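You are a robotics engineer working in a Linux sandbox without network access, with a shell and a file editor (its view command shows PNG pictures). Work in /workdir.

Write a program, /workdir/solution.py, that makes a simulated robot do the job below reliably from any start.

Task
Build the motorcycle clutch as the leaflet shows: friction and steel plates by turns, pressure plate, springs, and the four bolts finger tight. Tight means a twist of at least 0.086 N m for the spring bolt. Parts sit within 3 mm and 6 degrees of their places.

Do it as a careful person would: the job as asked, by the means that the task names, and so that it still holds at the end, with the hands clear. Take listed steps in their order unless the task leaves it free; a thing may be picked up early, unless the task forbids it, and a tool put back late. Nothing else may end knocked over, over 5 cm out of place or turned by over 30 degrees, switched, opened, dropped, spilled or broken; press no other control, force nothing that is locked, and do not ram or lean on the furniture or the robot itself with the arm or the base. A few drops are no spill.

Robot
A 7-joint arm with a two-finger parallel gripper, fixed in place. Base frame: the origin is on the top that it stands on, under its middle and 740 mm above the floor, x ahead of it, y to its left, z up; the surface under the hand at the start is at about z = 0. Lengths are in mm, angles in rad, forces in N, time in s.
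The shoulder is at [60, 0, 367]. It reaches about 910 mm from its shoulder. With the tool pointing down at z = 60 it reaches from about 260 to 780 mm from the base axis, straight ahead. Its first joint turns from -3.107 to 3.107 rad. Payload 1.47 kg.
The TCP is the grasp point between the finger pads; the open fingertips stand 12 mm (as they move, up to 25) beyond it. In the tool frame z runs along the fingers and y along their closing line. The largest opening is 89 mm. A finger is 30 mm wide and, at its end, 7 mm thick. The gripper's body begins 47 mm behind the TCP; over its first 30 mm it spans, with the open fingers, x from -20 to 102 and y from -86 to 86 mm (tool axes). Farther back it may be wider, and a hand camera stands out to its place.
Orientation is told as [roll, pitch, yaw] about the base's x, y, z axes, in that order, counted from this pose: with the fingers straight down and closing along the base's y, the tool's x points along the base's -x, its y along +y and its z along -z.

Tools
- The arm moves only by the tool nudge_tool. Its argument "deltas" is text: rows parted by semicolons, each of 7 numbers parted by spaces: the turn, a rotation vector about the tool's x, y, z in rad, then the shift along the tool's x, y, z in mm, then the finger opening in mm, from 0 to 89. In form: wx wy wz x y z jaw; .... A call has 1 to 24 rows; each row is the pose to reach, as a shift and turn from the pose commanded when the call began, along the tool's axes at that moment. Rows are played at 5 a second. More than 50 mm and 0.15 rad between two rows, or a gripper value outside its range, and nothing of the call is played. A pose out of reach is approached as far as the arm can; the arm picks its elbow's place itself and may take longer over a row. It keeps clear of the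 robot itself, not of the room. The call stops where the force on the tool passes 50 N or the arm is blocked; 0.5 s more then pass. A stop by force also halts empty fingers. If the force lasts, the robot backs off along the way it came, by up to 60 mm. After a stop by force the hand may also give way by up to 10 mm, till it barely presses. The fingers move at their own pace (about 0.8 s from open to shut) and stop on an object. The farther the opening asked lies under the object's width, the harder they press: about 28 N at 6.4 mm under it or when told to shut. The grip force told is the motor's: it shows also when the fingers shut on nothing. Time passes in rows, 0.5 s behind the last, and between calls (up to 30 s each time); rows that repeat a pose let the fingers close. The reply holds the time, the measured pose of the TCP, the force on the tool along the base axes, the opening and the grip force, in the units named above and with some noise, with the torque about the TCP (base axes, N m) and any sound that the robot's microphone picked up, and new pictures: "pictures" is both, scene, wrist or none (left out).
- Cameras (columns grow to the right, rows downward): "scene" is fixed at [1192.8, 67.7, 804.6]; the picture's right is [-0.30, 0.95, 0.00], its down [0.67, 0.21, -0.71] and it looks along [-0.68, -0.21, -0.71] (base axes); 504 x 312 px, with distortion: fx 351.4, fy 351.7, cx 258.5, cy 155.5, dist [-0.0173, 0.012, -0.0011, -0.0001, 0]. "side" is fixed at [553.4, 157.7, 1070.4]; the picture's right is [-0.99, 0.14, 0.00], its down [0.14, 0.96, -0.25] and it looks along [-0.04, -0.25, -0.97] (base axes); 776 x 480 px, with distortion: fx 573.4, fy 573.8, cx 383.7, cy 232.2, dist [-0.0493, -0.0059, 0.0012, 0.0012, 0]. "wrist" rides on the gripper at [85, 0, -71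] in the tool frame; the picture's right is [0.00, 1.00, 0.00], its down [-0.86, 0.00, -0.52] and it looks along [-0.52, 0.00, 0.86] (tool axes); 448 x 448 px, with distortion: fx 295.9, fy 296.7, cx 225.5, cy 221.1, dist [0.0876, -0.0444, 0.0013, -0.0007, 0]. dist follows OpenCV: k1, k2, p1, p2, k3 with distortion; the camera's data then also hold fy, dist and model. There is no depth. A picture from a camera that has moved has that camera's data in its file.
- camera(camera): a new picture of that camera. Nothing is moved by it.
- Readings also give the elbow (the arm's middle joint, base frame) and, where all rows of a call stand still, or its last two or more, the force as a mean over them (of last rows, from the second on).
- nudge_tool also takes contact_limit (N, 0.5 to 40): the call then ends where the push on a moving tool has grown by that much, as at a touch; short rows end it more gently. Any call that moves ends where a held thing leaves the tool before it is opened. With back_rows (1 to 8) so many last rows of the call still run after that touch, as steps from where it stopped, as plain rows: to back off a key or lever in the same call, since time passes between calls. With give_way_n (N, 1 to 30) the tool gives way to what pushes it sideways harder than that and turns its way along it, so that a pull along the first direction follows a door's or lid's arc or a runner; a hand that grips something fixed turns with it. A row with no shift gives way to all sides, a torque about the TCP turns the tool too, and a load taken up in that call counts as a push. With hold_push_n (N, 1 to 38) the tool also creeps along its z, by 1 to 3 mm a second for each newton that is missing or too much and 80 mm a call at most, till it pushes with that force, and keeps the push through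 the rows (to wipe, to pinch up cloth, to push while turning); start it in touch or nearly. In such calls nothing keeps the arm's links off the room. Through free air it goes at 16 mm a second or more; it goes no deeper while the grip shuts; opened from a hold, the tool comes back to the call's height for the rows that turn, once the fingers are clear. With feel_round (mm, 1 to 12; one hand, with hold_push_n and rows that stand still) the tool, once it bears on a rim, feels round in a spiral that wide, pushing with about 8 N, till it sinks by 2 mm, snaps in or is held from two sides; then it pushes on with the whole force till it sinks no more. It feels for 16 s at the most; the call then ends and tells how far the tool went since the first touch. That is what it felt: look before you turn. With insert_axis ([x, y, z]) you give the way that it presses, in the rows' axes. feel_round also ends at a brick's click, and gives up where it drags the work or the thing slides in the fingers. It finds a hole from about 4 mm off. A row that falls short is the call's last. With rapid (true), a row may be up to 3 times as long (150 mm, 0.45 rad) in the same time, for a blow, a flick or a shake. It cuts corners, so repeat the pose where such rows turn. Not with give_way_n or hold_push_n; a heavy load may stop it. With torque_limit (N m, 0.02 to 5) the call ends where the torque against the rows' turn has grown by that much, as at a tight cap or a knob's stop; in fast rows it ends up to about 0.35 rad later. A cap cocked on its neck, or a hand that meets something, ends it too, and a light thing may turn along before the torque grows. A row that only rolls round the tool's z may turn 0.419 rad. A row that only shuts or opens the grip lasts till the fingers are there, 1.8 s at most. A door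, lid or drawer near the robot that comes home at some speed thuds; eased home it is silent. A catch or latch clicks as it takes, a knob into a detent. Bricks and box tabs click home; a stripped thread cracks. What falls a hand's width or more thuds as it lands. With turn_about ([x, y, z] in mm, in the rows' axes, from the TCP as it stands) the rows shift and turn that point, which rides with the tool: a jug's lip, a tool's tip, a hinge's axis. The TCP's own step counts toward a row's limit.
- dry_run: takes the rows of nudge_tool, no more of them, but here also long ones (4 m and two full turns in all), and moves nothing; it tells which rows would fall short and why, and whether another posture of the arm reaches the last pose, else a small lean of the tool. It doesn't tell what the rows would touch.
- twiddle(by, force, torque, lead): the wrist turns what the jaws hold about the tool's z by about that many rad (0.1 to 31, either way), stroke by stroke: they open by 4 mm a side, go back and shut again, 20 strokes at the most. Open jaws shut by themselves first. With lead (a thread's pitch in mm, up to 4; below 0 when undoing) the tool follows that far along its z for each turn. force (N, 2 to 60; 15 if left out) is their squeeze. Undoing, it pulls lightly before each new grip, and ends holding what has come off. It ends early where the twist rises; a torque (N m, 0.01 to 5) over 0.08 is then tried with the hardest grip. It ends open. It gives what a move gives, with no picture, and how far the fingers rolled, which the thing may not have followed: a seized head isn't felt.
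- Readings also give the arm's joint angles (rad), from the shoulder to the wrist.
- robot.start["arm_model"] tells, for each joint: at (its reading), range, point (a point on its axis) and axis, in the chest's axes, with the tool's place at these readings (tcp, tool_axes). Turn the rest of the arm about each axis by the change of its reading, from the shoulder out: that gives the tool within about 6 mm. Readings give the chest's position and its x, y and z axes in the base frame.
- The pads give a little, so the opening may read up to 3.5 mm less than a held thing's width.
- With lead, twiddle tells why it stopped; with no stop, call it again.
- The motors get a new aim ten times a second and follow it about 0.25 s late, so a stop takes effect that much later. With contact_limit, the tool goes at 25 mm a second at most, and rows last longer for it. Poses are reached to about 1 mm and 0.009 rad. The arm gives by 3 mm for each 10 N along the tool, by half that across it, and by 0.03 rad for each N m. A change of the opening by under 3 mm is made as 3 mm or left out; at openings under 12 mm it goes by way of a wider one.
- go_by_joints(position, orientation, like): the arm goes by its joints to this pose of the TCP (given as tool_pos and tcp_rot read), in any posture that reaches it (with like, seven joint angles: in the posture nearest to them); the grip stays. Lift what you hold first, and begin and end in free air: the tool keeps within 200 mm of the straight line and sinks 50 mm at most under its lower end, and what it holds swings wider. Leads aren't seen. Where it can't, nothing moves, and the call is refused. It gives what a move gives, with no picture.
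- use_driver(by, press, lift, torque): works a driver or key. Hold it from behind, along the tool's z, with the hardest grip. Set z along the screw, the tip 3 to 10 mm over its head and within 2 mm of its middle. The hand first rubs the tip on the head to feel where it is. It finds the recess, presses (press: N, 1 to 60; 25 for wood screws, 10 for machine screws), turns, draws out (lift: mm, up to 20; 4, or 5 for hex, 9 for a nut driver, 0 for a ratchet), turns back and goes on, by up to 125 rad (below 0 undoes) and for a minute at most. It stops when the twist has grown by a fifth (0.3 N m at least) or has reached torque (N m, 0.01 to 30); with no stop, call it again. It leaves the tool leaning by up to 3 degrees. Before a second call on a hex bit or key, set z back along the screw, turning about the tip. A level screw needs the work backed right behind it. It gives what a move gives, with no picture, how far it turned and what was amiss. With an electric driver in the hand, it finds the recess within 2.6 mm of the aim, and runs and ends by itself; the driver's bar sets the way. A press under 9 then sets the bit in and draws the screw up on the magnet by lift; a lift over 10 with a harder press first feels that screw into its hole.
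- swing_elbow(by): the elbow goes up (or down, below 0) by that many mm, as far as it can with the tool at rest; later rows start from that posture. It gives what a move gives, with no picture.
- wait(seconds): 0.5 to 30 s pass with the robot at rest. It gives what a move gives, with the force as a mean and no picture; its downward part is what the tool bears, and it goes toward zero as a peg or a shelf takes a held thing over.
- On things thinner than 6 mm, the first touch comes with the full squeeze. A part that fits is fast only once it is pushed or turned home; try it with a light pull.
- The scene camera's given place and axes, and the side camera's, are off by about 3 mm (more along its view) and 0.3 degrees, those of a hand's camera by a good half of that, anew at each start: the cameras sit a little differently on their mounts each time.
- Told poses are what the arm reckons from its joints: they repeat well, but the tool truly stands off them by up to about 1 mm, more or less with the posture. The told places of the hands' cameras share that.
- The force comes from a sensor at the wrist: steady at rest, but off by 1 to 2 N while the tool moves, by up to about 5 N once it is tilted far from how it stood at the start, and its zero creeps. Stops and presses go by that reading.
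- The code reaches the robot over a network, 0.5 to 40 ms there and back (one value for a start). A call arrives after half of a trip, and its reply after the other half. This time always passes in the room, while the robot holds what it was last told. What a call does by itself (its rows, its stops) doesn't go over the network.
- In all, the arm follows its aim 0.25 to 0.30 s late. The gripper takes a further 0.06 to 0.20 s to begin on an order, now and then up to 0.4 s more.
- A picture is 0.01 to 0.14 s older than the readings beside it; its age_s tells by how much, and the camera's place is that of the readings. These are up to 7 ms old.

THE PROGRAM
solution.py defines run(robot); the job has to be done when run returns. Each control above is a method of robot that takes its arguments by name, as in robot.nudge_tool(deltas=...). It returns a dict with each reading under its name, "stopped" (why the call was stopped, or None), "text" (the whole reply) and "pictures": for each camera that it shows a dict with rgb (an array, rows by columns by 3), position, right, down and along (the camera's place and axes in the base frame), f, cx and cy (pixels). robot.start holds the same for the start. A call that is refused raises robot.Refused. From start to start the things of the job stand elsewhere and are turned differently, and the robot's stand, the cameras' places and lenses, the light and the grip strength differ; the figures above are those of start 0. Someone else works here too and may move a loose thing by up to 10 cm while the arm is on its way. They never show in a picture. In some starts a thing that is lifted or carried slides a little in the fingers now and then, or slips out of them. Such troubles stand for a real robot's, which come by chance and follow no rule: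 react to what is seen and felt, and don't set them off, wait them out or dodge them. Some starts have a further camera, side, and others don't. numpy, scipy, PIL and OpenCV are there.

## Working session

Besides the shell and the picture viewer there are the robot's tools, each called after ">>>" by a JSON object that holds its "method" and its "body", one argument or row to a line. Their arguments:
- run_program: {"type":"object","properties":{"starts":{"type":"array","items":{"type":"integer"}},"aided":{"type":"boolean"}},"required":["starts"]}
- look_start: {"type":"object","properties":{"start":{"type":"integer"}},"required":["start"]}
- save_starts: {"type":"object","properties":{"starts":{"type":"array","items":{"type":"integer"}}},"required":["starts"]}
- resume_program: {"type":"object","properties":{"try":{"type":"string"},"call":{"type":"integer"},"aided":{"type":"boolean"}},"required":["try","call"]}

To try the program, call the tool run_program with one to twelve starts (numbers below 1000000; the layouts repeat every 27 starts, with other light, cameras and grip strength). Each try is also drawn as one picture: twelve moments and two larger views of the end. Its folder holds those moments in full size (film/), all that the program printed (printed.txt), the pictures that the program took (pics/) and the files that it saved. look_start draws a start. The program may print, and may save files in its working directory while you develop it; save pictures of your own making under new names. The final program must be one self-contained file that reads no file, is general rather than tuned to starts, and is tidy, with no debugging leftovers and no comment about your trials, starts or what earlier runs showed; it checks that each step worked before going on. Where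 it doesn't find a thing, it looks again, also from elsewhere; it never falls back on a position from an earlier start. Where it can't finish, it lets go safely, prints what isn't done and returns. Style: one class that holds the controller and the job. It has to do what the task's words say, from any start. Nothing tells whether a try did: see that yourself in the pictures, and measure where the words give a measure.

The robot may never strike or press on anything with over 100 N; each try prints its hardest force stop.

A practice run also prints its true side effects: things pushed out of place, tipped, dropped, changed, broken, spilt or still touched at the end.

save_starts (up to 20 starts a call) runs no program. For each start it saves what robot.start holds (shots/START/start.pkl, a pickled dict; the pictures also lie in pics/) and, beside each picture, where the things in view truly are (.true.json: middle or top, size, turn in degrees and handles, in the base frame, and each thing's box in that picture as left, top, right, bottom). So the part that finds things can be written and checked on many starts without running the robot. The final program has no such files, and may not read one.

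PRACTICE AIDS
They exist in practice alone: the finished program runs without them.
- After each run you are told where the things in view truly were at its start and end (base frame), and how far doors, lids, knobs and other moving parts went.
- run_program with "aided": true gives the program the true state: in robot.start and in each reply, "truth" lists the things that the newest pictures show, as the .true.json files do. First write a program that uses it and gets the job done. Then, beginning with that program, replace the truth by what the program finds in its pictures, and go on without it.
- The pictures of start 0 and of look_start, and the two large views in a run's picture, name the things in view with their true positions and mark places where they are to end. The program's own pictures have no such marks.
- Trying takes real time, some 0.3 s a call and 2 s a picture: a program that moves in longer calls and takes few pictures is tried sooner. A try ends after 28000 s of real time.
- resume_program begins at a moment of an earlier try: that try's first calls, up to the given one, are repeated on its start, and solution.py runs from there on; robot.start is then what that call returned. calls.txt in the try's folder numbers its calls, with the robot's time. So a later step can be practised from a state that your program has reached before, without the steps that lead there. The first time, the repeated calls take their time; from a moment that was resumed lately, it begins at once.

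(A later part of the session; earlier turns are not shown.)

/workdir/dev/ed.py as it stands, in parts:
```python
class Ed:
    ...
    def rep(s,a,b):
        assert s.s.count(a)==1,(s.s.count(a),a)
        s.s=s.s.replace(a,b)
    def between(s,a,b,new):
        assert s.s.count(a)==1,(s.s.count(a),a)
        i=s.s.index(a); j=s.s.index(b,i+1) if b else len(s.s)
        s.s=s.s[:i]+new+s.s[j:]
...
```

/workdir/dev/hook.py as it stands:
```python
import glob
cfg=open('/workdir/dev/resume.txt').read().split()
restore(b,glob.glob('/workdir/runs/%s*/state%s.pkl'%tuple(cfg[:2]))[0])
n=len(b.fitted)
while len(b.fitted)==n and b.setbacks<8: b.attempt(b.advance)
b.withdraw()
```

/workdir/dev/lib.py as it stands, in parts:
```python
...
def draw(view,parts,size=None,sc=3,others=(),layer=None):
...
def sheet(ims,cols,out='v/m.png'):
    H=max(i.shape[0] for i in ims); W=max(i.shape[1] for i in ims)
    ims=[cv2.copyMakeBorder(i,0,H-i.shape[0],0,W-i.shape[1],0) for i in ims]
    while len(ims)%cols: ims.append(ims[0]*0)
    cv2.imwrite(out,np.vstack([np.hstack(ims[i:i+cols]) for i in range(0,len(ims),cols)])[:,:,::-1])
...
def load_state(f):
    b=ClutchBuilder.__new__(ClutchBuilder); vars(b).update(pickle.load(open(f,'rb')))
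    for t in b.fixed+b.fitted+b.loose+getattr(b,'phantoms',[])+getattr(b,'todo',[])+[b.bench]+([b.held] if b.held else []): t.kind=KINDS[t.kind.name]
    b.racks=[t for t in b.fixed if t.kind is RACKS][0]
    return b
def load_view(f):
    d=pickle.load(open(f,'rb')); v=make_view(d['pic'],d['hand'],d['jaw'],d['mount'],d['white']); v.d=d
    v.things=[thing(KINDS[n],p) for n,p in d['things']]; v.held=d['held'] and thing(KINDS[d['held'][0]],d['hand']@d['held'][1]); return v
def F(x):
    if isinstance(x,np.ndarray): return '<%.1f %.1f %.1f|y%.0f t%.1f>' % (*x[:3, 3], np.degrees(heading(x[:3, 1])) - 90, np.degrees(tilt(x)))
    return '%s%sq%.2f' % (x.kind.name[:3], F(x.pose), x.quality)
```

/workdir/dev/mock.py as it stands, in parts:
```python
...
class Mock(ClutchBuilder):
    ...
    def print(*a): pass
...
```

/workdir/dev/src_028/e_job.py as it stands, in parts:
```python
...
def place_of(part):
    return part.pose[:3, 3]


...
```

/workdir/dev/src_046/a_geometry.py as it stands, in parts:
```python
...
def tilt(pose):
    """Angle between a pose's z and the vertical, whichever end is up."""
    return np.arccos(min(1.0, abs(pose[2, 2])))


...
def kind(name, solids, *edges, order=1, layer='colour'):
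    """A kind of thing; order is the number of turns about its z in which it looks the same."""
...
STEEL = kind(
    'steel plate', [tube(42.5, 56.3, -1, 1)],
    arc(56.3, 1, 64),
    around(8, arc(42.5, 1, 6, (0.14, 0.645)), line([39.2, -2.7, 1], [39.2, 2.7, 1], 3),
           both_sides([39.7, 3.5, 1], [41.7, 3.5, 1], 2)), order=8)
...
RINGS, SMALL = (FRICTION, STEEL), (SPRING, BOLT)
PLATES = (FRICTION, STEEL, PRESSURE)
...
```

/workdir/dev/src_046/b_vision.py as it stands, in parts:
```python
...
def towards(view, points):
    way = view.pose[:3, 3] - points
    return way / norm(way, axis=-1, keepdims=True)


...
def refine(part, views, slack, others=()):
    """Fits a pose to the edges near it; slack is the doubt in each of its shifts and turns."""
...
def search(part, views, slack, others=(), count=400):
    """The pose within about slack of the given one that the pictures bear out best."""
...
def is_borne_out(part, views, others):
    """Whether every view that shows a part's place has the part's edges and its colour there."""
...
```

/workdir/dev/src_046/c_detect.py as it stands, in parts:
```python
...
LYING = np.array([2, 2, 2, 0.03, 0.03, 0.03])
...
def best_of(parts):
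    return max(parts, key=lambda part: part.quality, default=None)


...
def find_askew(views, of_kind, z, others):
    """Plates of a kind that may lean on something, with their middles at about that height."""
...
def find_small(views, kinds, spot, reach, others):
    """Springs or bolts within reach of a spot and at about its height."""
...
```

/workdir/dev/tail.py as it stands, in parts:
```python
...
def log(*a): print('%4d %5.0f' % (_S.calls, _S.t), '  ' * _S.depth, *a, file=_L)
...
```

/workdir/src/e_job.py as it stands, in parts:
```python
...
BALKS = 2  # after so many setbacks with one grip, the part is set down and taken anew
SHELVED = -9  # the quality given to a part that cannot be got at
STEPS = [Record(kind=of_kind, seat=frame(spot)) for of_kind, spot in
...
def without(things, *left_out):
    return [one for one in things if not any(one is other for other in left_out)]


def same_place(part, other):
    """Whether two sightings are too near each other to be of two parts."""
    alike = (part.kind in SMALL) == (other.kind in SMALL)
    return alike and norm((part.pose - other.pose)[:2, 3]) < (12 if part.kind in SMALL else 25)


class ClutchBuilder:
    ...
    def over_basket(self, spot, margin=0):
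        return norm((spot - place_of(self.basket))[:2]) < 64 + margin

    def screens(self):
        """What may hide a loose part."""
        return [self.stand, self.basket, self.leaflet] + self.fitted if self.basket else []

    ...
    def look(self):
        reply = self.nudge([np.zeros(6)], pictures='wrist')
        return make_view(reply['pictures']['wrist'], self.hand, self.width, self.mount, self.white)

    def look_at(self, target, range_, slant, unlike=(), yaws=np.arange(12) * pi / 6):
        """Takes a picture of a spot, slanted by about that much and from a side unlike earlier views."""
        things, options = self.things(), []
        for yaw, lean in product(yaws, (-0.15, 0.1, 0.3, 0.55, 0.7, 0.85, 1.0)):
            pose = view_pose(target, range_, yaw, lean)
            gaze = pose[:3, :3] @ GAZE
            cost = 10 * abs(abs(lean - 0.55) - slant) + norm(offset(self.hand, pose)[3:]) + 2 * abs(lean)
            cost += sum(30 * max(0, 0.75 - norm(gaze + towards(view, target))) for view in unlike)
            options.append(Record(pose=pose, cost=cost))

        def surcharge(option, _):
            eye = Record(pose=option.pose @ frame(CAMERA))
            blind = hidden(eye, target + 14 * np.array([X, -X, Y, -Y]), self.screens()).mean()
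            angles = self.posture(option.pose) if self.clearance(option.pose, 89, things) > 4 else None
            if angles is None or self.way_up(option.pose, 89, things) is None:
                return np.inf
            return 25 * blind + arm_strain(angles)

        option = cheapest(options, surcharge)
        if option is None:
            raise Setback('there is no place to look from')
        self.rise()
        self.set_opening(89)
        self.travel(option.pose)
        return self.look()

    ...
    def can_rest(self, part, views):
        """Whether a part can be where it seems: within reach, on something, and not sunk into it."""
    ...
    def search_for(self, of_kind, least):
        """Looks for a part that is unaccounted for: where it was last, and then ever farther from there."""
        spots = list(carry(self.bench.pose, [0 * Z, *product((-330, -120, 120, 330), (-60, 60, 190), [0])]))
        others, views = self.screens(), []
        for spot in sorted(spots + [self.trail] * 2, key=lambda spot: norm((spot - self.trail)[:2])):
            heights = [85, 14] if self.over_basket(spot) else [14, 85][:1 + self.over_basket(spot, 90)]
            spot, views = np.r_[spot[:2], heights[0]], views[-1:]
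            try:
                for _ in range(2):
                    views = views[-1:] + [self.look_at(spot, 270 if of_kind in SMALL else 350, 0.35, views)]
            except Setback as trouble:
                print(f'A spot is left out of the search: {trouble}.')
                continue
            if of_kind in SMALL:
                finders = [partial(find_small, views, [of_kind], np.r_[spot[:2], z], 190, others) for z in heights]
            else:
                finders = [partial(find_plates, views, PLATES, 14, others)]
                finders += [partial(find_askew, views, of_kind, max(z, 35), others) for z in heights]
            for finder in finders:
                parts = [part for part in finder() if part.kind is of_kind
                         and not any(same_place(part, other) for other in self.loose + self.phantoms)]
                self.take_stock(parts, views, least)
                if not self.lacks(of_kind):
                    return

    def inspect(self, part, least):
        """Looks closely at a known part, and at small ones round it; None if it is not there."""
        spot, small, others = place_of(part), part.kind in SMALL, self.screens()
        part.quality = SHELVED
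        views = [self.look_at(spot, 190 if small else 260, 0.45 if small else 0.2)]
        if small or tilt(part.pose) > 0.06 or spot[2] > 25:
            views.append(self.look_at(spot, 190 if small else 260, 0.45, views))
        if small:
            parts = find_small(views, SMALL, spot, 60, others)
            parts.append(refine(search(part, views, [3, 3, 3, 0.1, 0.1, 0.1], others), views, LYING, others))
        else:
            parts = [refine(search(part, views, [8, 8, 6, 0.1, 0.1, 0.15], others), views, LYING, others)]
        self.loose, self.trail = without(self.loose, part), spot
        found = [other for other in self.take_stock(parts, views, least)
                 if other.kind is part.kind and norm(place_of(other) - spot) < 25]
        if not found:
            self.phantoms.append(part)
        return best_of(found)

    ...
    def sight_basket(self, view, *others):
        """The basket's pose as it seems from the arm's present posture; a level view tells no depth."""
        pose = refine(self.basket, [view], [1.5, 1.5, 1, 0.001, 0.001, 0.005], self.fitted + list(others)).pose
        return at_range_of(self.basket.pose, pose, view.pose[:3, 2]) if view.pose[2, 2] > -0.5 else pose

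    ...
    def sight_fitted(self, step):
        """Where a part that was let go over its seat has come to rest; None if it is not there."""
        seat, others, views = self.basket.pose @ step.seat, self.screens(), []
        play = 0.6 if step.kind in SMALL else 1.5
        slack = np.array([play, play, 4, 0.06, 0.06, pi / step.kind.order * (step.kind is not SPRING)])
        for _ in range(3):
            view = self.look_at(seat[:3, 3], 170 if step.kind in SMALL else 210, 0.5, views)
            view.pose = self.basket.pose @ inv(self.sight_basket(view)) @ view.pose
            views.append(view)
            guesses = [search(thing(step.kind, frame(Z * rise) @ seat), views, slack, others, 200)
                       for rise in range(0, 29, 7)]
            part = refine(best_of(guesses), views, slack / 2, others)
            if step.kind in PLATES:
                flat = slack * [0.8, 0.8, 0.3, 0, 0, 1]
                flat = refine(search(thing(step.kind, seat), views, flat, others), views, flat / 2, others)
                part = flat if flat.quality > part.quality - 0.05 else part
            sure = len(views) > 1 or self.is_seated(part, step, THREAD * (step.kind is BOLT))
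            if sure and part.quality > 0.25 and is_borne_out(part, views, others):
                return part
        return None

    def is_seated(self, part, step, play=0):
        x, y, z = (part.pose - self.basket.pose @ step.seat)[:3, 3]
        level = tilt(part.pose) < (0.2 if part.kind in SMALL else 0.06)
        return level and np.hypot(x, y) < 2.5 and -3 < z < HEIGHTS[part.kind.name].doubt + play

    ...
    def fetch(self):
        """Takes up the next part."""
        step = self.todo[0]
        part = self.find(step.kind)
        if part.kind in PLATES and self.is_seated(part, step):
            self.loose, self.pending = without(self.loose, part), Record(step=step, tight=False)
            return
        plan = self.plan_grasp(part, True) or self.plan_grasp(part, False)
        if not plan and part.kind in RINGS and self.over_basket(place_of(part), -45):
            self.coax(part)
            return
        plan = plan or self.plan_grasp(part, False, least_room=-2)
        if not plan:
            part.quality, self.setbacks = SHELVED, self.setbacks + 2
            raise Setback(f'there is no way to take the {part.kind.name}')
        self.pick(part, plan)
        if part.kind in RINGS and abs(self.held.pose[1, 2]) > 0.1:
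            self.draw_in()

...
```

```bash
cd /workdir; dev/lg 048 220 | grep -v measure_held | head -44
```

```text
   0     0  ===== steel plate 1
   4   161  search_for  [ste<328.1 97.5 16.8|y-2 t0.4>q0.54 ste<183.6 257.5 15.0|y3 t0.7>q0.48 ste<477.1 151.2 60.7|y-231 t50.8>q0.35] (11s)
   8   178  inspect   
  68   413  search_for  [ste<328.1 97.5 16.8|y-2 t0.4>q0.54 ste<183.6 257.5 15.0|y3 t0.7>q0.48] (117s)
  70   422  inspect ste<327.6 97.1 18.1|y-2 t0.2>q0.66  
  70   422  plan_grasp {cost=1.25 least=0.50 depth=4.00 width=17 opening=23 pose=<375.3 95.9 39.0|y-92 t0.2> touch=False total=4.52}  
  86   444  pick  [17.20 ste<-0.2 -47.7 21.3|y-90 t0.1>q0.00 [ 0.3  0.3 -0.   2.7 -0.   0.1 -1.2]] 
  87   445    plan_release {cost=0.24 step=step seat=<0.0 0.0 53.3|y-90 t0.0> pose=<509.8 69.1 74.4|y-180 t0.2> above=44.70 rise=35.70 over=<509.8 69.1 141.1|y-180 t0.2> total=6.55}  
 104   463  place  [<509.2 69.7 141.9|y-181 t0.3> 0 [ 0.2  0.3 -0.   2.3  0.   0.6  0.2]] 
 110   472  sight_fitted ste<509.9 116.3 65.7|y-1 t1.9>q0.32 v42 
 110   472  PRINT Setback: the steel plate is not in its seat.
 110   472  ===== steel plate 1
 170   711  search_for  [ste<183.6 257.5 15.0|y3 t0.7>q0.48 ste<509.9 116.3 65.7|y-1 t1.9>q0.32] (117s)
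 174   726  inspect   
 234   951  search_for  [ste<183.6 257.5 15.0|y3 t0.7>q0.48] (112s)
 236   961  inspect ste<184.0 255.5 18.0|y3 t0.5>q0.66  
 236   961  plan_grasp {cost=0.64 least=0.50 depth=4.00 width=17 opening=23 pose=<231.8 258.0 38.8|y-87 t0.5> touch=False total=3.91}  
 246   979  pick  [17.20 ste<-0.4 -47.7 21.0|y-90 t0.8>q0.00 [ 1.   0.3  0.   2.8  0.   0.1 -0.7]] 
 247   980    plan_release {cost=0.22 step=step seat=<0.0 0.0 53.3|y-90 t0.0> pose=<510.1 69.2 73.8|y-180 t0.7> above=44.70 rise=37.20 over=<510.1 69.2 140.5|y-180 t0.7> total=6.14}  
 260   994  place  [<508.9 68.2 142.2|y-180 t1.0> 0 [0.1 0.3 0.  2.3 0.  0.6 0.1]] 
 266  1003  sight_fitted ste<509.9 117.0 66.1|y-1 t1.0>q0.32 v112 
 266  1003  PRINT Setback: the steel plate is not in its seat.
 266  1003  ===== steel plate 1
 326  1237  search_for  [ste<509.9 117.0 66.1|y-1 t1.0>q0.32] (115s)
 330  1252  inspect   
 390  1483  search_for  [] (124s)
 430  1663  search_for  [ste<469.6 158.1 59.6|y-243 t31.9>q0.44 ste<511.3 119.6 59.8|y-136 t16.0>q0.29 ste<185.1 100.4 12.8|y-165 t8.9>q0.28] (109s)
 434  1680  inspect ste<469.4 157.4 59.6|y-243 t32.1>q0.50  
 434  1680  plan_grasp {cost=0.13 least=0.50 depth=4.00 width=17 opening=23 pose=<447.0 204.1 53.8|y-160 t32.1> touch=False total=5.09}  
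 446  1699  pick  [17.20 ste<0.0 47.7 20.0|y90 t0.4>q0.00 [ 0.8  0.5 -0.1  2.3 -1.1  0.6  1.2]] 
 447  1700    plan_release {cost=0.61 step=step seat=<0.0 0.0 53.3|y90 t0.0> pose=<510.5 166.3 72.0|y-183 t7.0> above=44.70 rise=29.70 over=<510.5 166.3 138.7|y-183 t7.0> total=5.08}  
 448  1702  place RAISED Setback('the steel plate slipped out of the fingers')
 448  1702  PRINT Setback: the steel plate slipped out of the fingers.
 451  1707  sight_fitted RAISED Setback('a move fell short: None')
 451  1707  PRINT Setback: a move fell short: None.
 456  1716  sight_fitted ste<511.6 116.1 64.7|y-2 t3.6>q0.30 v201 
 456  1716  PRINT Setback: the steel plate is not in its seat.
 456  1716  ===== steel plate 1
 460  1723  inspect   
 464  1729  search_for  [ste<511.3 119.6 59.8|y-136 t16.0>q0.29 ste<185.1 100.4 12.8|y-165 t8.9>q0.28 ste<472.1 160.0 58.4|y-239 t32.0>q0.38] (8s)
 468  1743  inspect ste<471.9 159.9 59.7|y-239 t32.3>q0.54  
 468  1743  plan_grasp {cost=2.34 least=0.93 depth=4.42 width=17 opening=23 pose=<479.9 211.9 65.9|y-201 t33.6> touch=False total=6.15}  (3s)
 480  1762  pick  [17.20 ste<0.2 47.6 22.9|y45 t2.6>q0.00 [ 0.8  0.5 -0.2  2.2 -1.   0.6  1.8]] 
 481  1763    plan_release {cost=0.52 step=step seat=<0.0 0.0 53.3|y-225 t0.0> pose=<506.6 165.9 74.0|y-179 t10.6> above=44.70 rise=35.70 over=<506.6 165.9 140.7|y-179 t10.6> total=6.52}  
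```

```bash
cd /workdir; python3 - <<'E'
exec(open('/workdir/dev/ed.py').read())
with Ed('src/e_job.py') as e:
    e.rep('''    def look_at(self, target, range_, slant, unlike=(), yaws=np.arange(12) * pi / 6):
        """Takes a picture of a spot, slanted by about that much and from a side unlike earlier views."""
''','''    def look_at(self, target, range_, slant, unlike=(), yaws=np.arange(12) * pi / 6, face=Z):
        """Takes a picture of a spot: slanted by about that much, unlike earlier views, and not edge on to a face."""
''')
    e.rep('''            options.append(Record(pose=pose, cost=cost))

        def surcharge(option, _):
            eye =''','''            options.append(Record(pose=pose, cost=cost + 80 * max(0, 0.6 - abs(gaze @ face))))

        def surcharge(option, _):
            eye =''')
    e.between('''        views = [self.look_at(spot, 190 if small else 260, 0.45 if small else 0.2)]''','''        self.loose, self.trail = without(self.loose, part), spot''',
'''        look = partial(self.look_at, spot, 190 if small else 260, face=Z if small else part.pose[:3, 2])
        views = [look(0.45 if small else 0.2)]
        if small or tilt(part.pose) > 0.06 or spot[2] > 25:
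            views.append(look(0.45, views))
        if small:
            parts = find_small(views, SMALL, spot, 60, others)
            parts.append(refine(search(part, views, [3, 3, 3, 0.1, 0.1, 0.1], others), views, LYING, others))
        else:
            parts = [refine(search(part, views, [8, 8, 6, 0.1, 0.1, spun], others), views, LYING, others)
                     for spun in (0.15, pi / part.kind.order)]
            if len(views) > 1 and best_of(parts).quality < CLEAR:
                parts += find_askew(views, part.kind, spot[2], others)
''')
    e.rep('''                parts = [part for part in finder() if part.kind is of_kind
                         and not any(same_place(part, other) for other in self.loose + self.phantoms)]
''','''                parts = [part for part in finder() if part.kind is of_kind and not any(
                    same_place(part, other) for other in self.loose + self.phantoms * int(part.quality < CLEAR))]
''')
    e.rep('''SHELVED = -9''','''CLEAR = 0.42  # the quality of a sighting that leaves no doubt
SHELVED = -9''')
    e.rep('''            part.quality, self.setbacks = SHELVED, self.setbacks + 2
''','''            in_the_way = part.kind in PLATES and self.over_basket(place_of(part), 10)
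            part.quality, self.setbacks = part.quality if in_the_way else SHELVED, self.setbacks + 2
''')
E
cat > dev/t75.py <<'E'
exec(open('/workdir/dev/rep.py').read())
# hovering / hooked steel plates in the resumed runs
for run,groups in (('047_start178',[(9,10),(11,12),(19,20),(21,22)]),('048_start178',[(3,4),(41,42),(73,74)])):
    s=load_state(glob.glob(f'runs/{run}/state0.pkl')[0]); o=s.screens(); ims=[]
    for g in groups:
        V=[load_view(f'runs/{run}/v{n:03d}.pkl') for n in g]; t=time.time()
        T=V[0].d['truth']; T=T['things'] if isinstance(T,dict) else T
        print(run,g,V[0].d['by'],[(x['centre'],x['tilt']) for x in T if 'steel' in x['name'] and x['centre'][2]>30])
        for z in (65,80):
            ps=sorted(find_askew(V,STEEL,z,o),key=lambda p:-p.quality)[:4]
            print('  ',z,[(F(p),int(s.can_rest(p,V)),int(is_borne_out(p,V,o))) for p in ps])
        ims+=[draw(v,[ps[0]],220,1.6,o) for v in V]
    sheet(ims,4,'v/m%s.png'%run[2])
E
timeout 570 python3 dev/t75.py
```

```text
047_start178 (9, 10) look_at [([472.0, 158.0, 59.0], 37), ([512.0, 114.0, 77.0], 25)]
   65 [('ste<512.1 114.4 77.7|y-88 t23.9>q0.51', 1, 1), ('ste<491.7 123.9 48.9|y-46 t40.4>q0.23', 0, 1), ('ste<541.1 114.6 34.2|y-189 t60.9>q0.23', 0, 1), ('ste<482.6 151.2 62.6|y-1 t17.5>q0.22', 0, 0)]
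   80 [('ste<512.0 114.5 77.5|y-46 t24.1>q0.53', 1, 1), ('ste<481.5 151.5 60.7|y-4 t21.8>q0.22', 0, 0), ('ste<518.2 91.1 59.2|y-263 t60.8>q0.16', 0, 0), ('ste<523.8 128.8 71.7|y64 t37.2>q0.14', 1, 0)]
047_start178 (11, 12) look_at [([472.0, 158.0, 59.0], 37), ([512.0, 114.0, 77.0], 25)]
   65 [('ste<512.1 114.0 77.2|y-46 t24.0>q0.53', 1, 1), ('ste<510.4 109.4 81.4|y-46 t25.8>q0.33', 1, 0), ('ste<509.6 117.2 61.5|y-179 t22.6>q0.30', 1, 1), ('ste<472.9 149.7 37.1|y4 t36.1>q0.23', 0, 0)]
   80 [('ste<512.1 114.0 77.2|y-46 t23.9>q0.53', 1, 1), ('ste<508.4 125.2 101.3|y76 t37.6>q0.25', 1, 1), ('ste<479.4 151.6 58.5|y-21 t34.4>q0.21', 0, 0), ('ste<492.7 129.7 84.0|y-192 t42.6>q0.19', 1, 1)]
047_start178 (19, 20) look_at [([469.0, 159.0, 60.0], 32), ([512.0, 115.0, 75.0], 22), ([513.0, 114.0, 76.0], 22)]
   65 [('ste<513.0 114.3 76.5|y-88 t21.8>q0.51', 1, 1), ('ste<494.0 124.1 48.1|y-44 t47.8>q0.24', 0, 1), ('ste<515.2 101.2 38.1|y-163 t36.6>q0.22', 0, 0), ('ste<474.2 155.6 56.2|y-15 t12.4>q0.21', 0, 0)]
   80 [('ste<513.0 114.3 76.5|y-2 t21.8>q0.51', 1, 1), ('ste<479.0 153.0 62.9|y-17 t16.5>q0.22', 0, 0), ('ste<502.2 105.2 54.5|y-202 t29.5>q0.18', 0, 1), ('ste<514.4 150.4 58.6|y-111 t56.9>q0.18', 0, 1)]
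047_start178 (21, 22) look_at [([469.0, 159.0, 60.0], 32), ([512.0, 115.0, 75.0], 22), ([513.0, 114.0, 76.0], 22)]
   65 [('ste<512.7 113.9 76.3|y-45 t22.0>q0.51', 1, 1), ('ste<531.5 113.2 38.8|y-209 t67.1>q0.28', 0, 1), ('ste<632.6 114.1 95.0|y29 t24.0>q0.24', 0, 0), ('ste<472.1 155.1 56.0|y-33 t37.5>q0.21', 0, 0)]
   80 [('ste<512.7 113.8 76.3|y-45 t22.0>q0.51', 1, 1), ('ste<506.7 125.1 92.0|y81 t33.9>q0.24', 1, 1), ('ste<518.6 109.8 91.2|y-45 t20.9>q0.24', 1, 1), ('ste<475.2 153.4 59.2|y-35 t34.2>q0.21', 0, 0)]
048_start178 (3, 4) look_at [([476.0, 151.0, 60.0], 51)]
   65 [('ste<509.5 116.8 65.8|y-1 t2.2>q0.35', 1, 0), ('ste<509.8 118.0 64.0|y-1 t5.2>q0.32', 1, 0), ('ste<506.7 82.8 29.3|y-258 t56.4>q0.27', 0, 1), ('ste<531.5 133.3 56.1|y-90 t30.7>q0.24', 0, 1)]
   80 [('ste<510.1 117.0 55.0|y44 t4.9>q0.31', 1, 0), ('ste<511.1 117.5 57.4|y-177 t14.1>q0.30', 1, 0), ('ste<495.0 131.4 88.9|y-206 t33.4>q0.18', 1, 1), ('ste<379.0 98.7 63.6|y54 t17.2>q0.17', 0, 0)]
048_start178 (41, 42) look_at [([471.0, 158.0, 59.0], 37), ([512.0, 115.0, 77.0], 25)]
   65 [('ste<512.4 114.7 77.7|y-88 t23.9>q0.52', 1, 1), ('ste<490.1 121.6 48.0|y-33 t41.9>q0.25', 0, 1), ('ste<508.9 104.6 51.1|y-173 t24.7>q0.23', 0, 1), ('ste<533.0 95.4 35.3|y-221 t54.4>q0.23', 0, 1)]
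   80 [('ste<511.6 115.2 75.6|y-45 t27.2>q0.44', 1, 1), ('ste<482.2 151.4 62.4|y-6 t18.4>q0.21', 0, 0), ('ste<523.6 130.9 69.4|y70 t40.0>q0.16', 1, 0), ('ste<518.9 88.5 56.8|y-262 t63.1>q0.14', 0, 0)]
048_start178 (73, 74) look_at [([471.0, 158.0, 59.0], 37), ([512.0, 115.0, 77.0], 25)]
   65 [('ste<514.3 117.1 53.5|y-179 t20.7>q0.25', 0, 1), ('ste<480.2 154.4 36.5|y-55 t20.5>q0.23', 0, 0), ('ste<515.5 83.5 41.4|y-265 t60.7>q0.22', 0, 1), ('ste<503.6 119.5 37.9|y-161 t19.6>q0.21', 0, 0)]
   80 [('ste<508.7 113.4 52.9|y84 t35.0>q0.29', 0, 1), ('ste<479.4 151.2 59.6|y-41 t34.5>q0.20', 0, 0), ('ste<532.3 112.9 61.2|y-181 t13.4>q0.20', 0, 1), ('ste<514.3 110.6 96.8|y-91 t33.8>q0.19', 1, 0)]
```

View /workdir/v/m7.png

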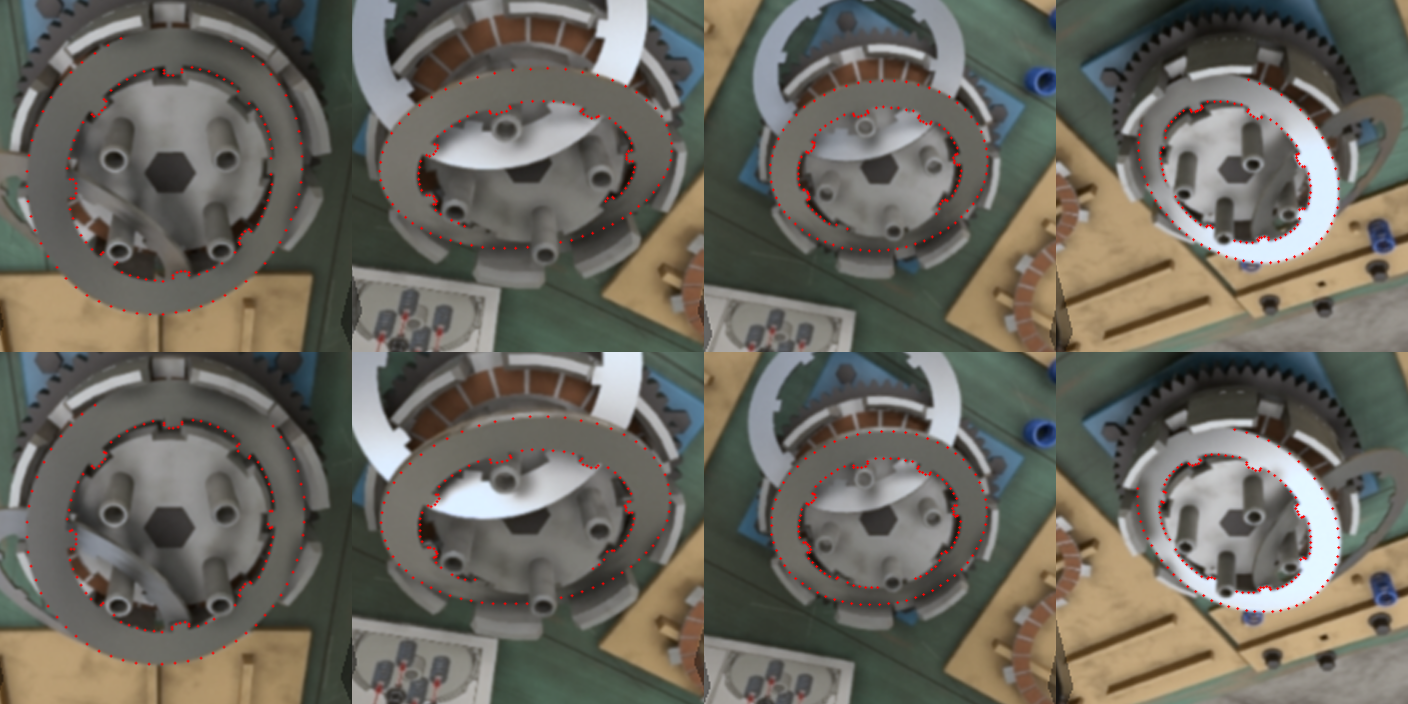

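```bash
cd /workdir; python3 - <<'E'
exec(open('/workdir/dev/ed.py').read())
with Ed('src/e_job.py') as e:
    e.rep('''                part = flat if flat.quality > part.quality - 0.05 else part
''','''                part = flat if flat.quality > part.quality - 0.05 else part
                rivals = find_askew(views, step.kind, 75, others) if part.quality < CLEAR else []
                part = best_of([part] + [rival for rival in rivals if rival.quality > max(CLEAR, part.quality + 0.1)])
''')
E
cat > dev/t76.py <<'E'
import sys; A=sys.argv[1:]
exec(open('/workdir/dev/rep.py').read())
import re
rows=[]
for d in sorted(glob.glob('runs/04[0-5]*')):
    for l in open(d+'/log.txt'):
        m=re.search(r'^ *(\d+).*sight_fitted ste<.*q(0\.\d+) v(\d+)',l)
        if m and float(m.group(2))<.42: rows.append((d,int(m.group(1)),float(m.group(2)),int(m.group(3))))
for d,call,q,n in rows[int(A[0])::2]:
    st=max(c for c in (int(re.search(r'state(\d+)',f).group(1)) for f in glob.glob(d+'/state*.pkl')) if c<call)
    s=load_state(f'{d}/state{st}.pkl'); v=load_view(f'{d}/v{n:03d}.pkl'); v.pose=s.basket.pose@inv(s.sight_basket(v))@v.pose
    r=best_of(find_askew([v],STEEL,75,s.screens()))
    print(d[5:],q,r and (F(r),s.is_seated(r,s.pending.step)),'ALARM' if r and r.quality>max(CLEAR,q+.1) else '')
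E
python3 dev/t76.py 1 > dev/dB.txt & python3 dev/t76.py 0 > dev/dA.txt; wait; cat dev/dA.txt dev/dB.txt | wc -l; grep ALARM dev/d[AB].txt; head -8 dev/dA.txt
cat > dev/t77.py <<'E'
exec(open('/workdir/dev/rep.py').read())
run='048_start178'; s=load_state(f'runs/{run}/state0.pkl'); o=s.screens()
V=[load_view(f'runs/{run}/v{n:03d}.pkl') for n in (1,2)]
ps=[p for p in find_askew(V,STEEL,85,o)+find_askew(V,STEEL,35,o) if norm(place_of(p)-[476,151,60])<10]; print([F(p) for p in ps])
p=best_of(ps); V2=[load_view(f'runs/{run}/v{n:03d}.pkl') for n in (3,4)]
for sp in (.15,pi/8):
    r=refine(search(p,V2,[8,8,6,.1,.1,sp],o),V2,LYING,o); print(F(r),s.can_rest(r,V2),is_borne_out(r,V2,o),[round(abs(towards(v,place_of(r))@r.pose[:3,2]),2) for v in V2])
sheet([draw(v,[r],220,1.6,o) for v in V+V2],4)
E
python3 dev/t77.py
```

```text
0
['ste<477.1 151.2 60.7|y-231 t50.8>q0.35']
ste<477.1 151.2 60.7|y-231 t50.8>q0.00 True False [np.float64(0.33), np.float64(0.13)]
ste<477.1 151.2 60.7|y-231 t50.8>q0.00 True False [np.float64(0.33), np.float64(0.13)]Traceback (most recent call last):
  File "/workdir/dev/t76.py", line 12, in <module>
    r=best_of(find_askew([v],STEEL,75,s.screens()))
                                      ~~~~~~~~~^^
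  File "src", line 899, in screens
AttributeError: 'ClutchBuilder' object has no attribute 'leaflet'
Traceback (most recent call last):
  File "/workdir/dev/t76.py", line 12, in <module>
    r=best_of(find_askew([v],STEEL,75,s.screens()))
                                      ~~~~~~~~~^^
  File "src", line 899, in screens
AttributeError: 'ClutchBuilder' object has no attribute 'leaflet'
```

View /workdir/v/m.png

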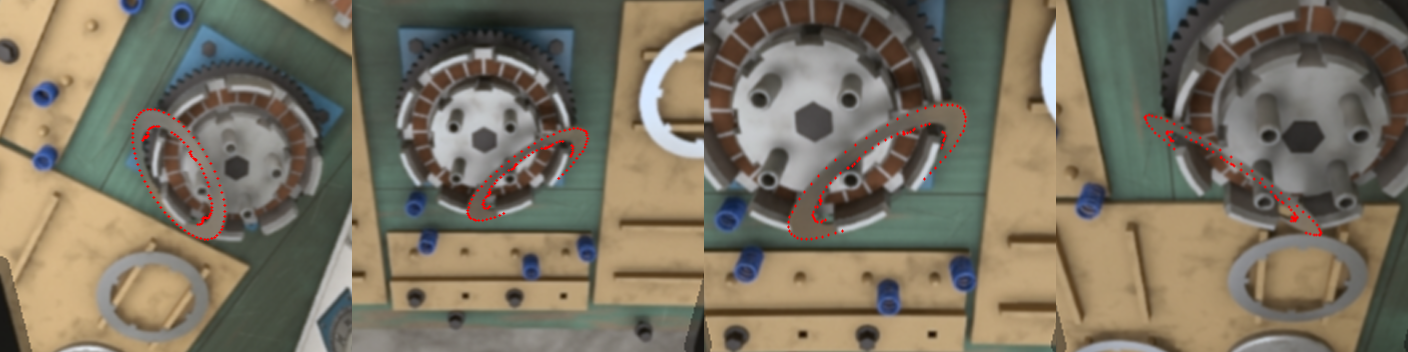

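```bash
cd /workdir; sed -i "s/04\[0-5\]/04[2-5]/; s/s=load_state(f'{d}\/state{st}.pkl');/s=load_state(f'{d}\/state{st}.pkl'); s.leaflet=[t for t in s.fixed if t.kind in (LEAFLET,WALL)][0];/" dev/t76.py; python3 dev/t76.py 1 > dev/dB.txt & python3 dev/t76.py 0 > dev/dA.txt; wait; cat dev/dA.txt dev/dB.txt | wc -l; grep ALARM dev/d[AB].txt; head -8 dev/dA.txt; dev/mk
```

```text
36
042_start113 0.36 ('ste<444.7 -209.3 53.5|y-180 t8.0>q0.35', np.False_) 
042_start123 0.4 ('ste<510.6 118.7 54.5|y-183 t10.8>q0.36', np.False_) 
042_start125 0.41 ('ste<445.0 -141.1 50.9|y-224 t16.3>q0.31', np.False_) 
042_start128 0.41 ('ste<479.1 -102.9 49.5|y-225 t10.5>q0.37', np.False_) 
043_start122 0.4 ('ste<511.2 116.7 52.2|y-181 t5.4>q0.41', np.False_) 
043_start132 0.33 ('ste<480.2 -172.8 56.1|y-182 t11.5>q0.32', np.False_) 
043_start133 0.4 ('ste<509.9 17.9 50.8|y-136 t10.3>q0.38', np.False_) 
043_start136 0.4 ('ste<477.5 -287.8 55.2|y-224 t0.5>q0.42', np.True_) 
```

>>> {"method": "resume_program", "body": {
  "try": "046_start178",
  "call": 98,
  "aided": true
}}

```text
start 178: the program ran to its end; ended at 405 s after 113 calls; force stops 0; side effects: none; picture: runs/049_start178/film.png
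truly, at the start (base frame, mm): friction plate middle [695.0, 257.0, 18.0], turned -180.0 degrees; steel plate middle [325.0, 257.0, 17.0], turned -180.0 degrees; friction plate middle [695.0, 97.0, 18.0], turned -180.0 degrees; steel plate middle [327.0, 97.0, 17.0], turned 179.0 degrees; friction plate middle [850.0, 257.0, 18.0], turned -180.0 degrees; steel plate middle [184.0, 256.0, 17.0], turned -177.0 degrees; friction plate middle [850.0, 97.0, 18.0], turned -180.0 degrees; pressure plate middle [185.0, 100.0, 18.0], turned -178.0 degrees; clutch spring middle [578.0, 204.0, 11.0], turned -69.0 degrees; clutch spring middle [568.0, 241.0, 17.0], turned 103.0 degrees; clutch spring middle [469.0, 270.0, 17.0], turned 61.0 degrees; clutch spring middle [417.0, 249.0, 17.0], turned 14.0 degrees; spring bolt middle [585.0, 309.0, 14.0], turned -180.0 degrees; spring bolt middle [546.0, 340.0, 11.0], turned -58.0 degrees; spring bolt middle [485.0, 309.0, 14.0], turned -180.0 degrees; spring bolt middle [348.0, 355.0, 11.0], turned 115.0 degrees
truly, at the end (base frame, mm): friction plate middle [510.0, 117.0, 51.0], turned 90.0 degrees; steel plate middle [509.0, 117.0, 53.0], turned 136.0 degrees; friction plate middle [695.0, 97.0, 18.0], turned -180.0 degrees; steel plate middle [327.0, 97.0, 17.0], turned 179.0 degrees; friction plate middle [850.0, 257.0, 18.0], turned -180.0 degrees; steel plate middle [184.0, 256.0, 17.0], turned -177.0 degrees; friction plate middle [850.0, 97.0, 18.0], turned -180.0 degrees; pressure plate middle [185.0, 100.0, 18.0], turned -178.0 degrees; clutch spring middle [578.0, 204.0, 11.0], turned -69.0 degrees; clutch spring middle [568.0, 241.0, 17.0], turned 103.0 degrees; clutch spring middle [469.0, 270.0, 17.0],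 turned 61.0 degrees; clutch spring middle [417.0, 249.0, 17.0], turned 14.0 degrees; spring bolt middle [585.0, 309.0, 14.0], turned -180.0 degrees; spring bolt middle [546.0, 340.0, 11.0], turned -58.0 degrees; spring bolt middle [485.0, 309.0, 14.0], turned -180.0 degrees; spring bolt middle [348.0, 355.0, 11.0], turned 115.0 degrees
Setback: the fingers missed the steel plate.
Setback: the fingers missed the steel plate.
Setback: the fingers missed the steel plate.
Setback: the fingers missed the steel plate.
fitted 2 real 270
```

```bash
cd /workdir; dev/lg 049 220; grep -n 'pick' runs/049*/c.txt | cut -c1-220 | sed -n 1,14p
```

```text
   0     0  ===== steel plate 1
   4   161  search_for  [ste<327.9 97.6 16.4|y-2 t0.5>q0.54 ste<183.0 258.1 14.1|y3 t0.8>q0.48 ste<477.2 151.6 61.2|y-238 t51.0>q0.35] (12s)
   8   179  inspect ste<476.2 150.8 59.8|y-238 t50.5>q0.59  
   8   179  plan_grasp {cost=22.03 least=0.50 depth=4.00 width=17 opening=23 pose=<464.4 124.9 104.9|y-165 t50.5> touch=False total=32.35}  (14s)
  19   207    * nudge_tool stopped in row 6: the force on the tool changed by as much a [461.5, 127.9, 107.8] F [-0.2, 0.0, 0.6] w 22.4 
  20   209  pick RAISED Setback('the fingers missed the steel plate')
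  20   209  PRINT Setback: the fingers missed the steel plate.
  20   209  ===== steel plate 1
  28   222  inspect ste<471.5 152.4 59.7|y-237 t43.2>q0.66  
  28   222  plan_grasp {cost=25.04 least=0.50 depth=4.00 width=17 opening=23 pose=<466.4 123.9 104.4|y23 t43.2> touch=False total=34.36}  (15s)
  42   253    * nudge_tool stopped in row 6: the force on the tool changed by as much a [463.0, 126.1, 107.1] F [-0.3, -0.3, 0.5] w 22.8 
  43   255  pick RAISED Setback('the fingers missed the steel plate')
  43   255  PRINT Setback: the fingers missed the steel plate.
  43   255  ===== steel plate 1
  51   267  inspect ste<471.8 152.7 58.8|y-238 t42.6>q0.64  
  51   267  plan_grasp {cost=30.10 least=0.50 depth=4.00 width=17 opening=23 pose=<466.8 123.9 103.4|y-157 t42.6> touch=False total=40.62}  (18s)
  59   297    * nudge_tool stopped in row 5: the force on the tool changed by as much a [464.1, 126.3, 107.3] F [-0.1, 0.0, 0.6] w 22.4 
  60   299  pick RAISED Setback('the fingers missed the steel plate')
  60   299  PRINT Setback: the fingers missed the steel plate.
  60   299  ===== steel plate 1
  68   312  inspect ste<471.3 152.8 59.1|y-238 t42.1>q0.65  
  68   312  plan_grasp {cost=32.10 least=3.05 depth=6.55 width=17 opening=23 pose=<474.5 208.8 48.5|y-216 t52.2> touch=False total=40.04}  (17s)
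  77   347    * nudge_tool stopped in row 6: the force on the tool changed by as much a [473.7, 210.6, 49.6] F [-0.1, -0.3, 0.6] w 22.4 
  78   348    * nudge_tool stopped in row 3: the held thing left the tool; the commande [473.4, 210.8, 49.5] F [-1.0, 0.2, 0.4] w 0.0 
  78   348  pick RAISED Setback('the fingers missed the steel plate')
  78   348  PRINT Setback: the fingers missed the steel plate.
  78   348  ===== steel plate 1
  86   359  inspect ste<475.2 148.5 61.8|y-228 t49.6>q0.55  
  86   359  plan_grasp {cost=14.57 least=0.50 depth=4.00 width=17 opening=23 pose=<458.2 120.8 103.2|y-196 t49.6> touch=False total=22.39}  (10s)
  96   384  pick  [17.20 ste<-6.6 -47.7 21.0|y45 t0.5>q0.00 [ 0.8  0.3 -0.1  2.5 -1.4  0.8  2. ]] 
  97   384    measure_held ste<477.6 149.6 81.6|y-233 t47.9>q0.54 [ste<-2.2 -46.8 20.1|y52 t1.5>q0.54 17.20 v23 true-est [ 0.4  0.4 -0.6] tilt 48] 
  97   384    plan_release {cost=0.06 step=step seat=<0.0 0.0 53.3|y-225 t0.0> pose=<517.2 70.6 73.9|y-173 t1.5> above=44.70 rise=37.20 over=<517.2 70.6 140.6|y-173 t1.5> total=6.64}  
 101   390    measure_held ste<509.9 116.8 120.4|y-225 t0.3>q0.52 [ste<-2.3 -47.1 19.7|y52 t1.2>q0.52 17.20 v24 true-est [-0.9  0.2 -0.4] tilt 0] 
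 103   393    measure_held ste<510.1 117.0 102.7|y-225 t0.2>q0.55 [ste<-2.1 -47.3 19.7|y52 t1.3>q0.55 17.20 v25 true-est [-1.1  0.  -0.7] tilt 0] 
 109   400  place  [<516.9 70.7 143.1|y-174 t1.6> 0 [ 0.2  0.3 -0.   2.3 -0.   0.5  0.1]] 
 113   405  sight_fitted ste<510.2 116.7 54.1|y0 t0.0>q0.40 v26 
9:9 set_opening pick nudge_tool  0.0000 0.0000 0.0000 0.000 0.000 0.000 23.0 {} -> [415.4, 116.0, 202.9] [0.0, -0.15, 0.525] F [0.0, 0.3, 0.0] w 22.8 None
19:19 glide pick nudge_tool  -0.0015 0.0026 -0.0001 0.057 -0.370 8.205 23.0 {'contact_limit': 2} -> [461.5, 127.9, 107.8] [0.857, 0.271, -2.573] F [-0.2, 0.0, 0.6] w 22.4 stopped in row 6: the force on the tool changed b
20:20 set_opening pick nudge_tool  0.0000 0.0000 0.0000 0.000 0.000 0.000 0.0 {} -> [461.0, 127.7, 107.8] [0.857, 0.271, -2.573] F [0.3, -0.4, 0.3] w 0.0 None
29:29 set_opening pick nudge_tool  0.0000 0.0000 0.0000 0.000 0.000 0.000 23.0 {} -> [402.9, 151.6, 202.8] [-0.002, -0.15, -0.002] F [0.1, -0.1, 0.0] w 22.8 None
42:42 glide pick nudge_tool  0.0004 -0.0027 -0.0027 0.378 -0.962 7.686 23.0 {'contact_limit': 2} -> [463.0, 126.1, 107.1] [-0.733, -0.185, 0.565] F [-0.3, -0.3, 0.5] w 22.8 stopped in row 6: the force on the tool changed
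43:43 set_opening pick nudge_tool  0.0000 0.0000 0.0000 0.000 0.000 0.000 0.0 {} -> [463.1, 126.1, 107.1] [-0.733, -0.185, 0.565] F [0.0, -0.4, 0.0] w 0.0 None
52:52 set_opening pick nudge_tool  0.0000 0.0000 0.0000 0.000 0.000 0.000 23.0 {} -> [506.0, 215.2, 201.6] [-0.003, -0.15, -2.093] F [-0.1, -0.1, -0.2] w 22.4 None
59:59 glide pick nudge_tool  0.0030 0.0077 -0.0032 -0.127 0.176 7.763 23.0 {'contact_limit': 2} -> [464.1, 126.3, 107.3] [0.726, 0.181, -2.578] F [-0.1, 0.0, 0.6] w 22.4 stopped in row 5: the force on the tool changed by
60:60 set_opening pick nudge_tool  0.0000 0.0000 0.0000 0.000 0.000 0.000 0.0 {} -> [464.1, 126.4, 107.2] [0.726, 0.181, -2.578] F [0.1, -0.2, 0.1] w 0.0 None
69:69 set_opening pick nudge_tool  0.0000 0.0000 0.0000 0.000 0.000 0.000 23.0 {} -> [399.5, 152.9, 201.5] [0.0, -0.146, 0.0] F [0.1, 0.1, 0.0] w 22.4 None
77:77 glide pick nudge_tool  -0.0085 -0.0019 -0.0012 -0.305 -0.043 8.448 23.0 {'contact_limit': 2} -> [473.7, 210.6, 49.6] [0.719, 0.633, 2.981] F [-0.1, -0.3, 0.6] w 22.4 stopped in row 6: the force on the tool changed 
78:78 set_opening pick nudge_tool  0.0000 0.0000 0.0000 0.000 0.000 0.000 0.0 {} -> [473.4, 210.8, 49.5] [0.721, 0.633, 2.981] F [-1.0, 0.2, 0.4] w 0.0 stopped in row 3: the held thing left the tool; the commanded pose i
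87:87 set_opening pick nudge_tool  0.0000 0.0000 0.0000 0.000 0.000 0.000 23.0 {} -> [409.6, 117.7, 201.2] [0.004, -0.15, 0.522] F [-0.2, 0.1, 0.1] w 23.2 None
94:94 glide pick nudge_tool  -0.0001 -0.0066 0.0037 -0.063 0.014 8.109 23.0 {'contact_limit': 2} -> [457.4, 121.4, 103.7] [0.651, 0.611, -3.004] F [0.1, 0.0, 0.1] w 23.2 None
```

```bash
cd /workdir; for r in 045_start155 045_start157; do grep -h 'calibrate_camera' runs/$r/log.txt | cut -c1-80; grep '=====' runs/$r/log.txt | head -9 | tr '\n' ';'; echo; done; cp dev/hook_stress.py dev/hook.py
```

```text
  34    53  calibrate_camera  [bas<479.6 -101.2 0.4|y-225 t0.0>q0.59 [-0.5 -1.  
  42    71  ===== friction plate 0;  70   112  ===== steel plate 1; 102   154  ===== friction plate 2; 134   197  ===== steel plate 3; 165   240  ===== friction plate 4; 196   283  ===== steel plate 5; 231   328  ===== friction plate 6; 268   376  ===== pressure plate 7; 297   417  ===== spring 8;
  29    50  calibrate_camera  [bas<510.0 16.5 0.1|y-0 t0.0>q0.57 [ 0.4 -1.4 -0.7
  37    68  ===== friction plate 0;  68   116  ===== steel plate 1; 106   165  ===== friction plate 2; 141   209  ===== steel plate 3; 170   250  ===== friction plate 4; 198   290  ===== steel plate 5; 227   339  ===== friction plate 6; 256   382  ===== pressure plate 7; 290   431  ===== spring 8;
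```

```bash
cd /workdir; echo "045_start155 70 2 (-35,35,120,10) (6,4,120,10) (42,10,120,20) (12,-48,120,5) (-20,-10,120,15) (58,30,120,0) (8,-8,125,20) (-50,-30,120,30) (0,62,120,12) (25,25,120,0) (-4,3,120,0)" > dev/resume.txt
```

```text
(no output)
```

>>> {"method": "resume_program", "body": {
  "try": "045_start155",
  "call": 70,
  "aided": true
}}

```text
start 155: the program ran to its end; ended at 1426 s after 508 calls; force stops 0; side effects: none; picture: runs/050_start155/film.png
truly, at the start (base frame, mm): friction plate middle [708.0, -133.0, 18.0], turned 135.0 degrees; steel plate middle [438.0, 137.0, 17.0], turned 137.0 degrees; friction plate middle [595.0, -246.0, 18.0], turned 135.0 degrees; steel plate middle [316.0, 33.0, 17.0], turned 129.0 degrees; friction plate middle [818.0, -243.0, 18.0], turned 135.0 degrees; steel plate middle [342.0, 232.0, 17.0], turned 135.0 degrees; friction plate middle [705.0, -356.0, 18.0], turned 135.0 degrees; pressure plate middle [228.0, 133.0, 18.0], turned 134.0 degrees; clutch spring middle [615.0, -37.0, 17.0], turned 128.0 degrees; clutch spring middle [589.0, -64.0, 11.0], turned 160.0 degrees; clutch spring middle [546.0, 17.0, 17.0], turned 131.0 degrees; clutch spring middle [502.0, 57.0, 17.0], turned 144.0 degrees; spring bolt middle [713.0, -6.0, 9.0], turned -49.0 degrees; spring bolt middle [600.0, 4.0, 17.0], turned -113.0 degrees; spring bolt middle [610.0, 83.0, 11.0], turned 71.0 degrees; spring bolt middle [510.0, 190.0, 11.0], turned -26.0 degrees
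truly, at the end (base frame, mm): friction plate middle [478.0, -102.0, 51.0], turned 45.0 degrees; steel plate middle [479.0, -101.0, 53.0], turned 134.0 degrees; friction plate middle [479.0, -101.0, 55.0], turned -90.0 degrees; steel plate middle [316.0, 33.0, 17.0], turned 129.0 degrees; friction plate middle [818.0, -243.0, 18.0], turned 135.0 degrees; steel plate middle [342.0, 232.0, 17.0], turned 135.0 degrees; friction plate middle [705.0, -356.0, 18.0], turned 135.0 degrees; pressure plate middle [228.0, 133.0, 18.0], turned 134.0 degrees; clutch spring middle [615.0, -37.0, 17.0], turned 128.0 degrees; clutch spring middle [589.0, -64.0, 11.0], turned 160.0 degrees; clutch spring middle [546.0, 17.0, 17.0], turned 131.0 degrees; clutch spring middle [502.0, 57.0, 17.0], turned 144.0 degrees; spring bolt middle [713.0, -6.0, 9.0], turned -49.0 degrees; spring bolt middle [600.0, 4.0, 17.0], turned -113.0 degrees; spring bolt middle [610.0, 83.0, 11.0], turned 71.0 degrees; spring bolt middle [510.0, 190.0, 11.0], turned -26.0 degrees
Setback: the steel plate slipped out of the fingers.
Setback: the steel plate is not in its seat.
Setback: the steel plate slipped out of the fingers.
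Setback: the friction plate slipped out of the fingers.
Setback: the friction plate is not in its seat.
Setback: the friction plate slipped out of the fingers.
Setback: the friction plate is not in its seat.
Setback: the friction plate slipped out of the fingers.
Setback: the friction plate is not in its seat.
Setback: there is no free way.
Setback: the fingers missed the friction plate.
Setback: the fingers missed the friction plate.
Setback: the fingers missed the friction plate.
Setback: the fingers missed the friction plate.
Setback: the friction plate slipped out of the fingers.
Setback: the friction plate slipped out of the fingers.
Setback: the friction plate is not in its seat.
Setback: the friction plate slipped out of the fingers.
Setback: the friction plate is not in its seat.
Setback: the friction plate slipped out of the fingers.
Setback: the friction plate is not in its seat.
Setback: the friction plate slipped out of the fingers.
Setback: the friction plate is not in its seat.
Setback: the friction plate slipped out of the fingers.
Setback: the friction plate is not in its seat.
The clutch is built.
fitted 3 real 1550
```

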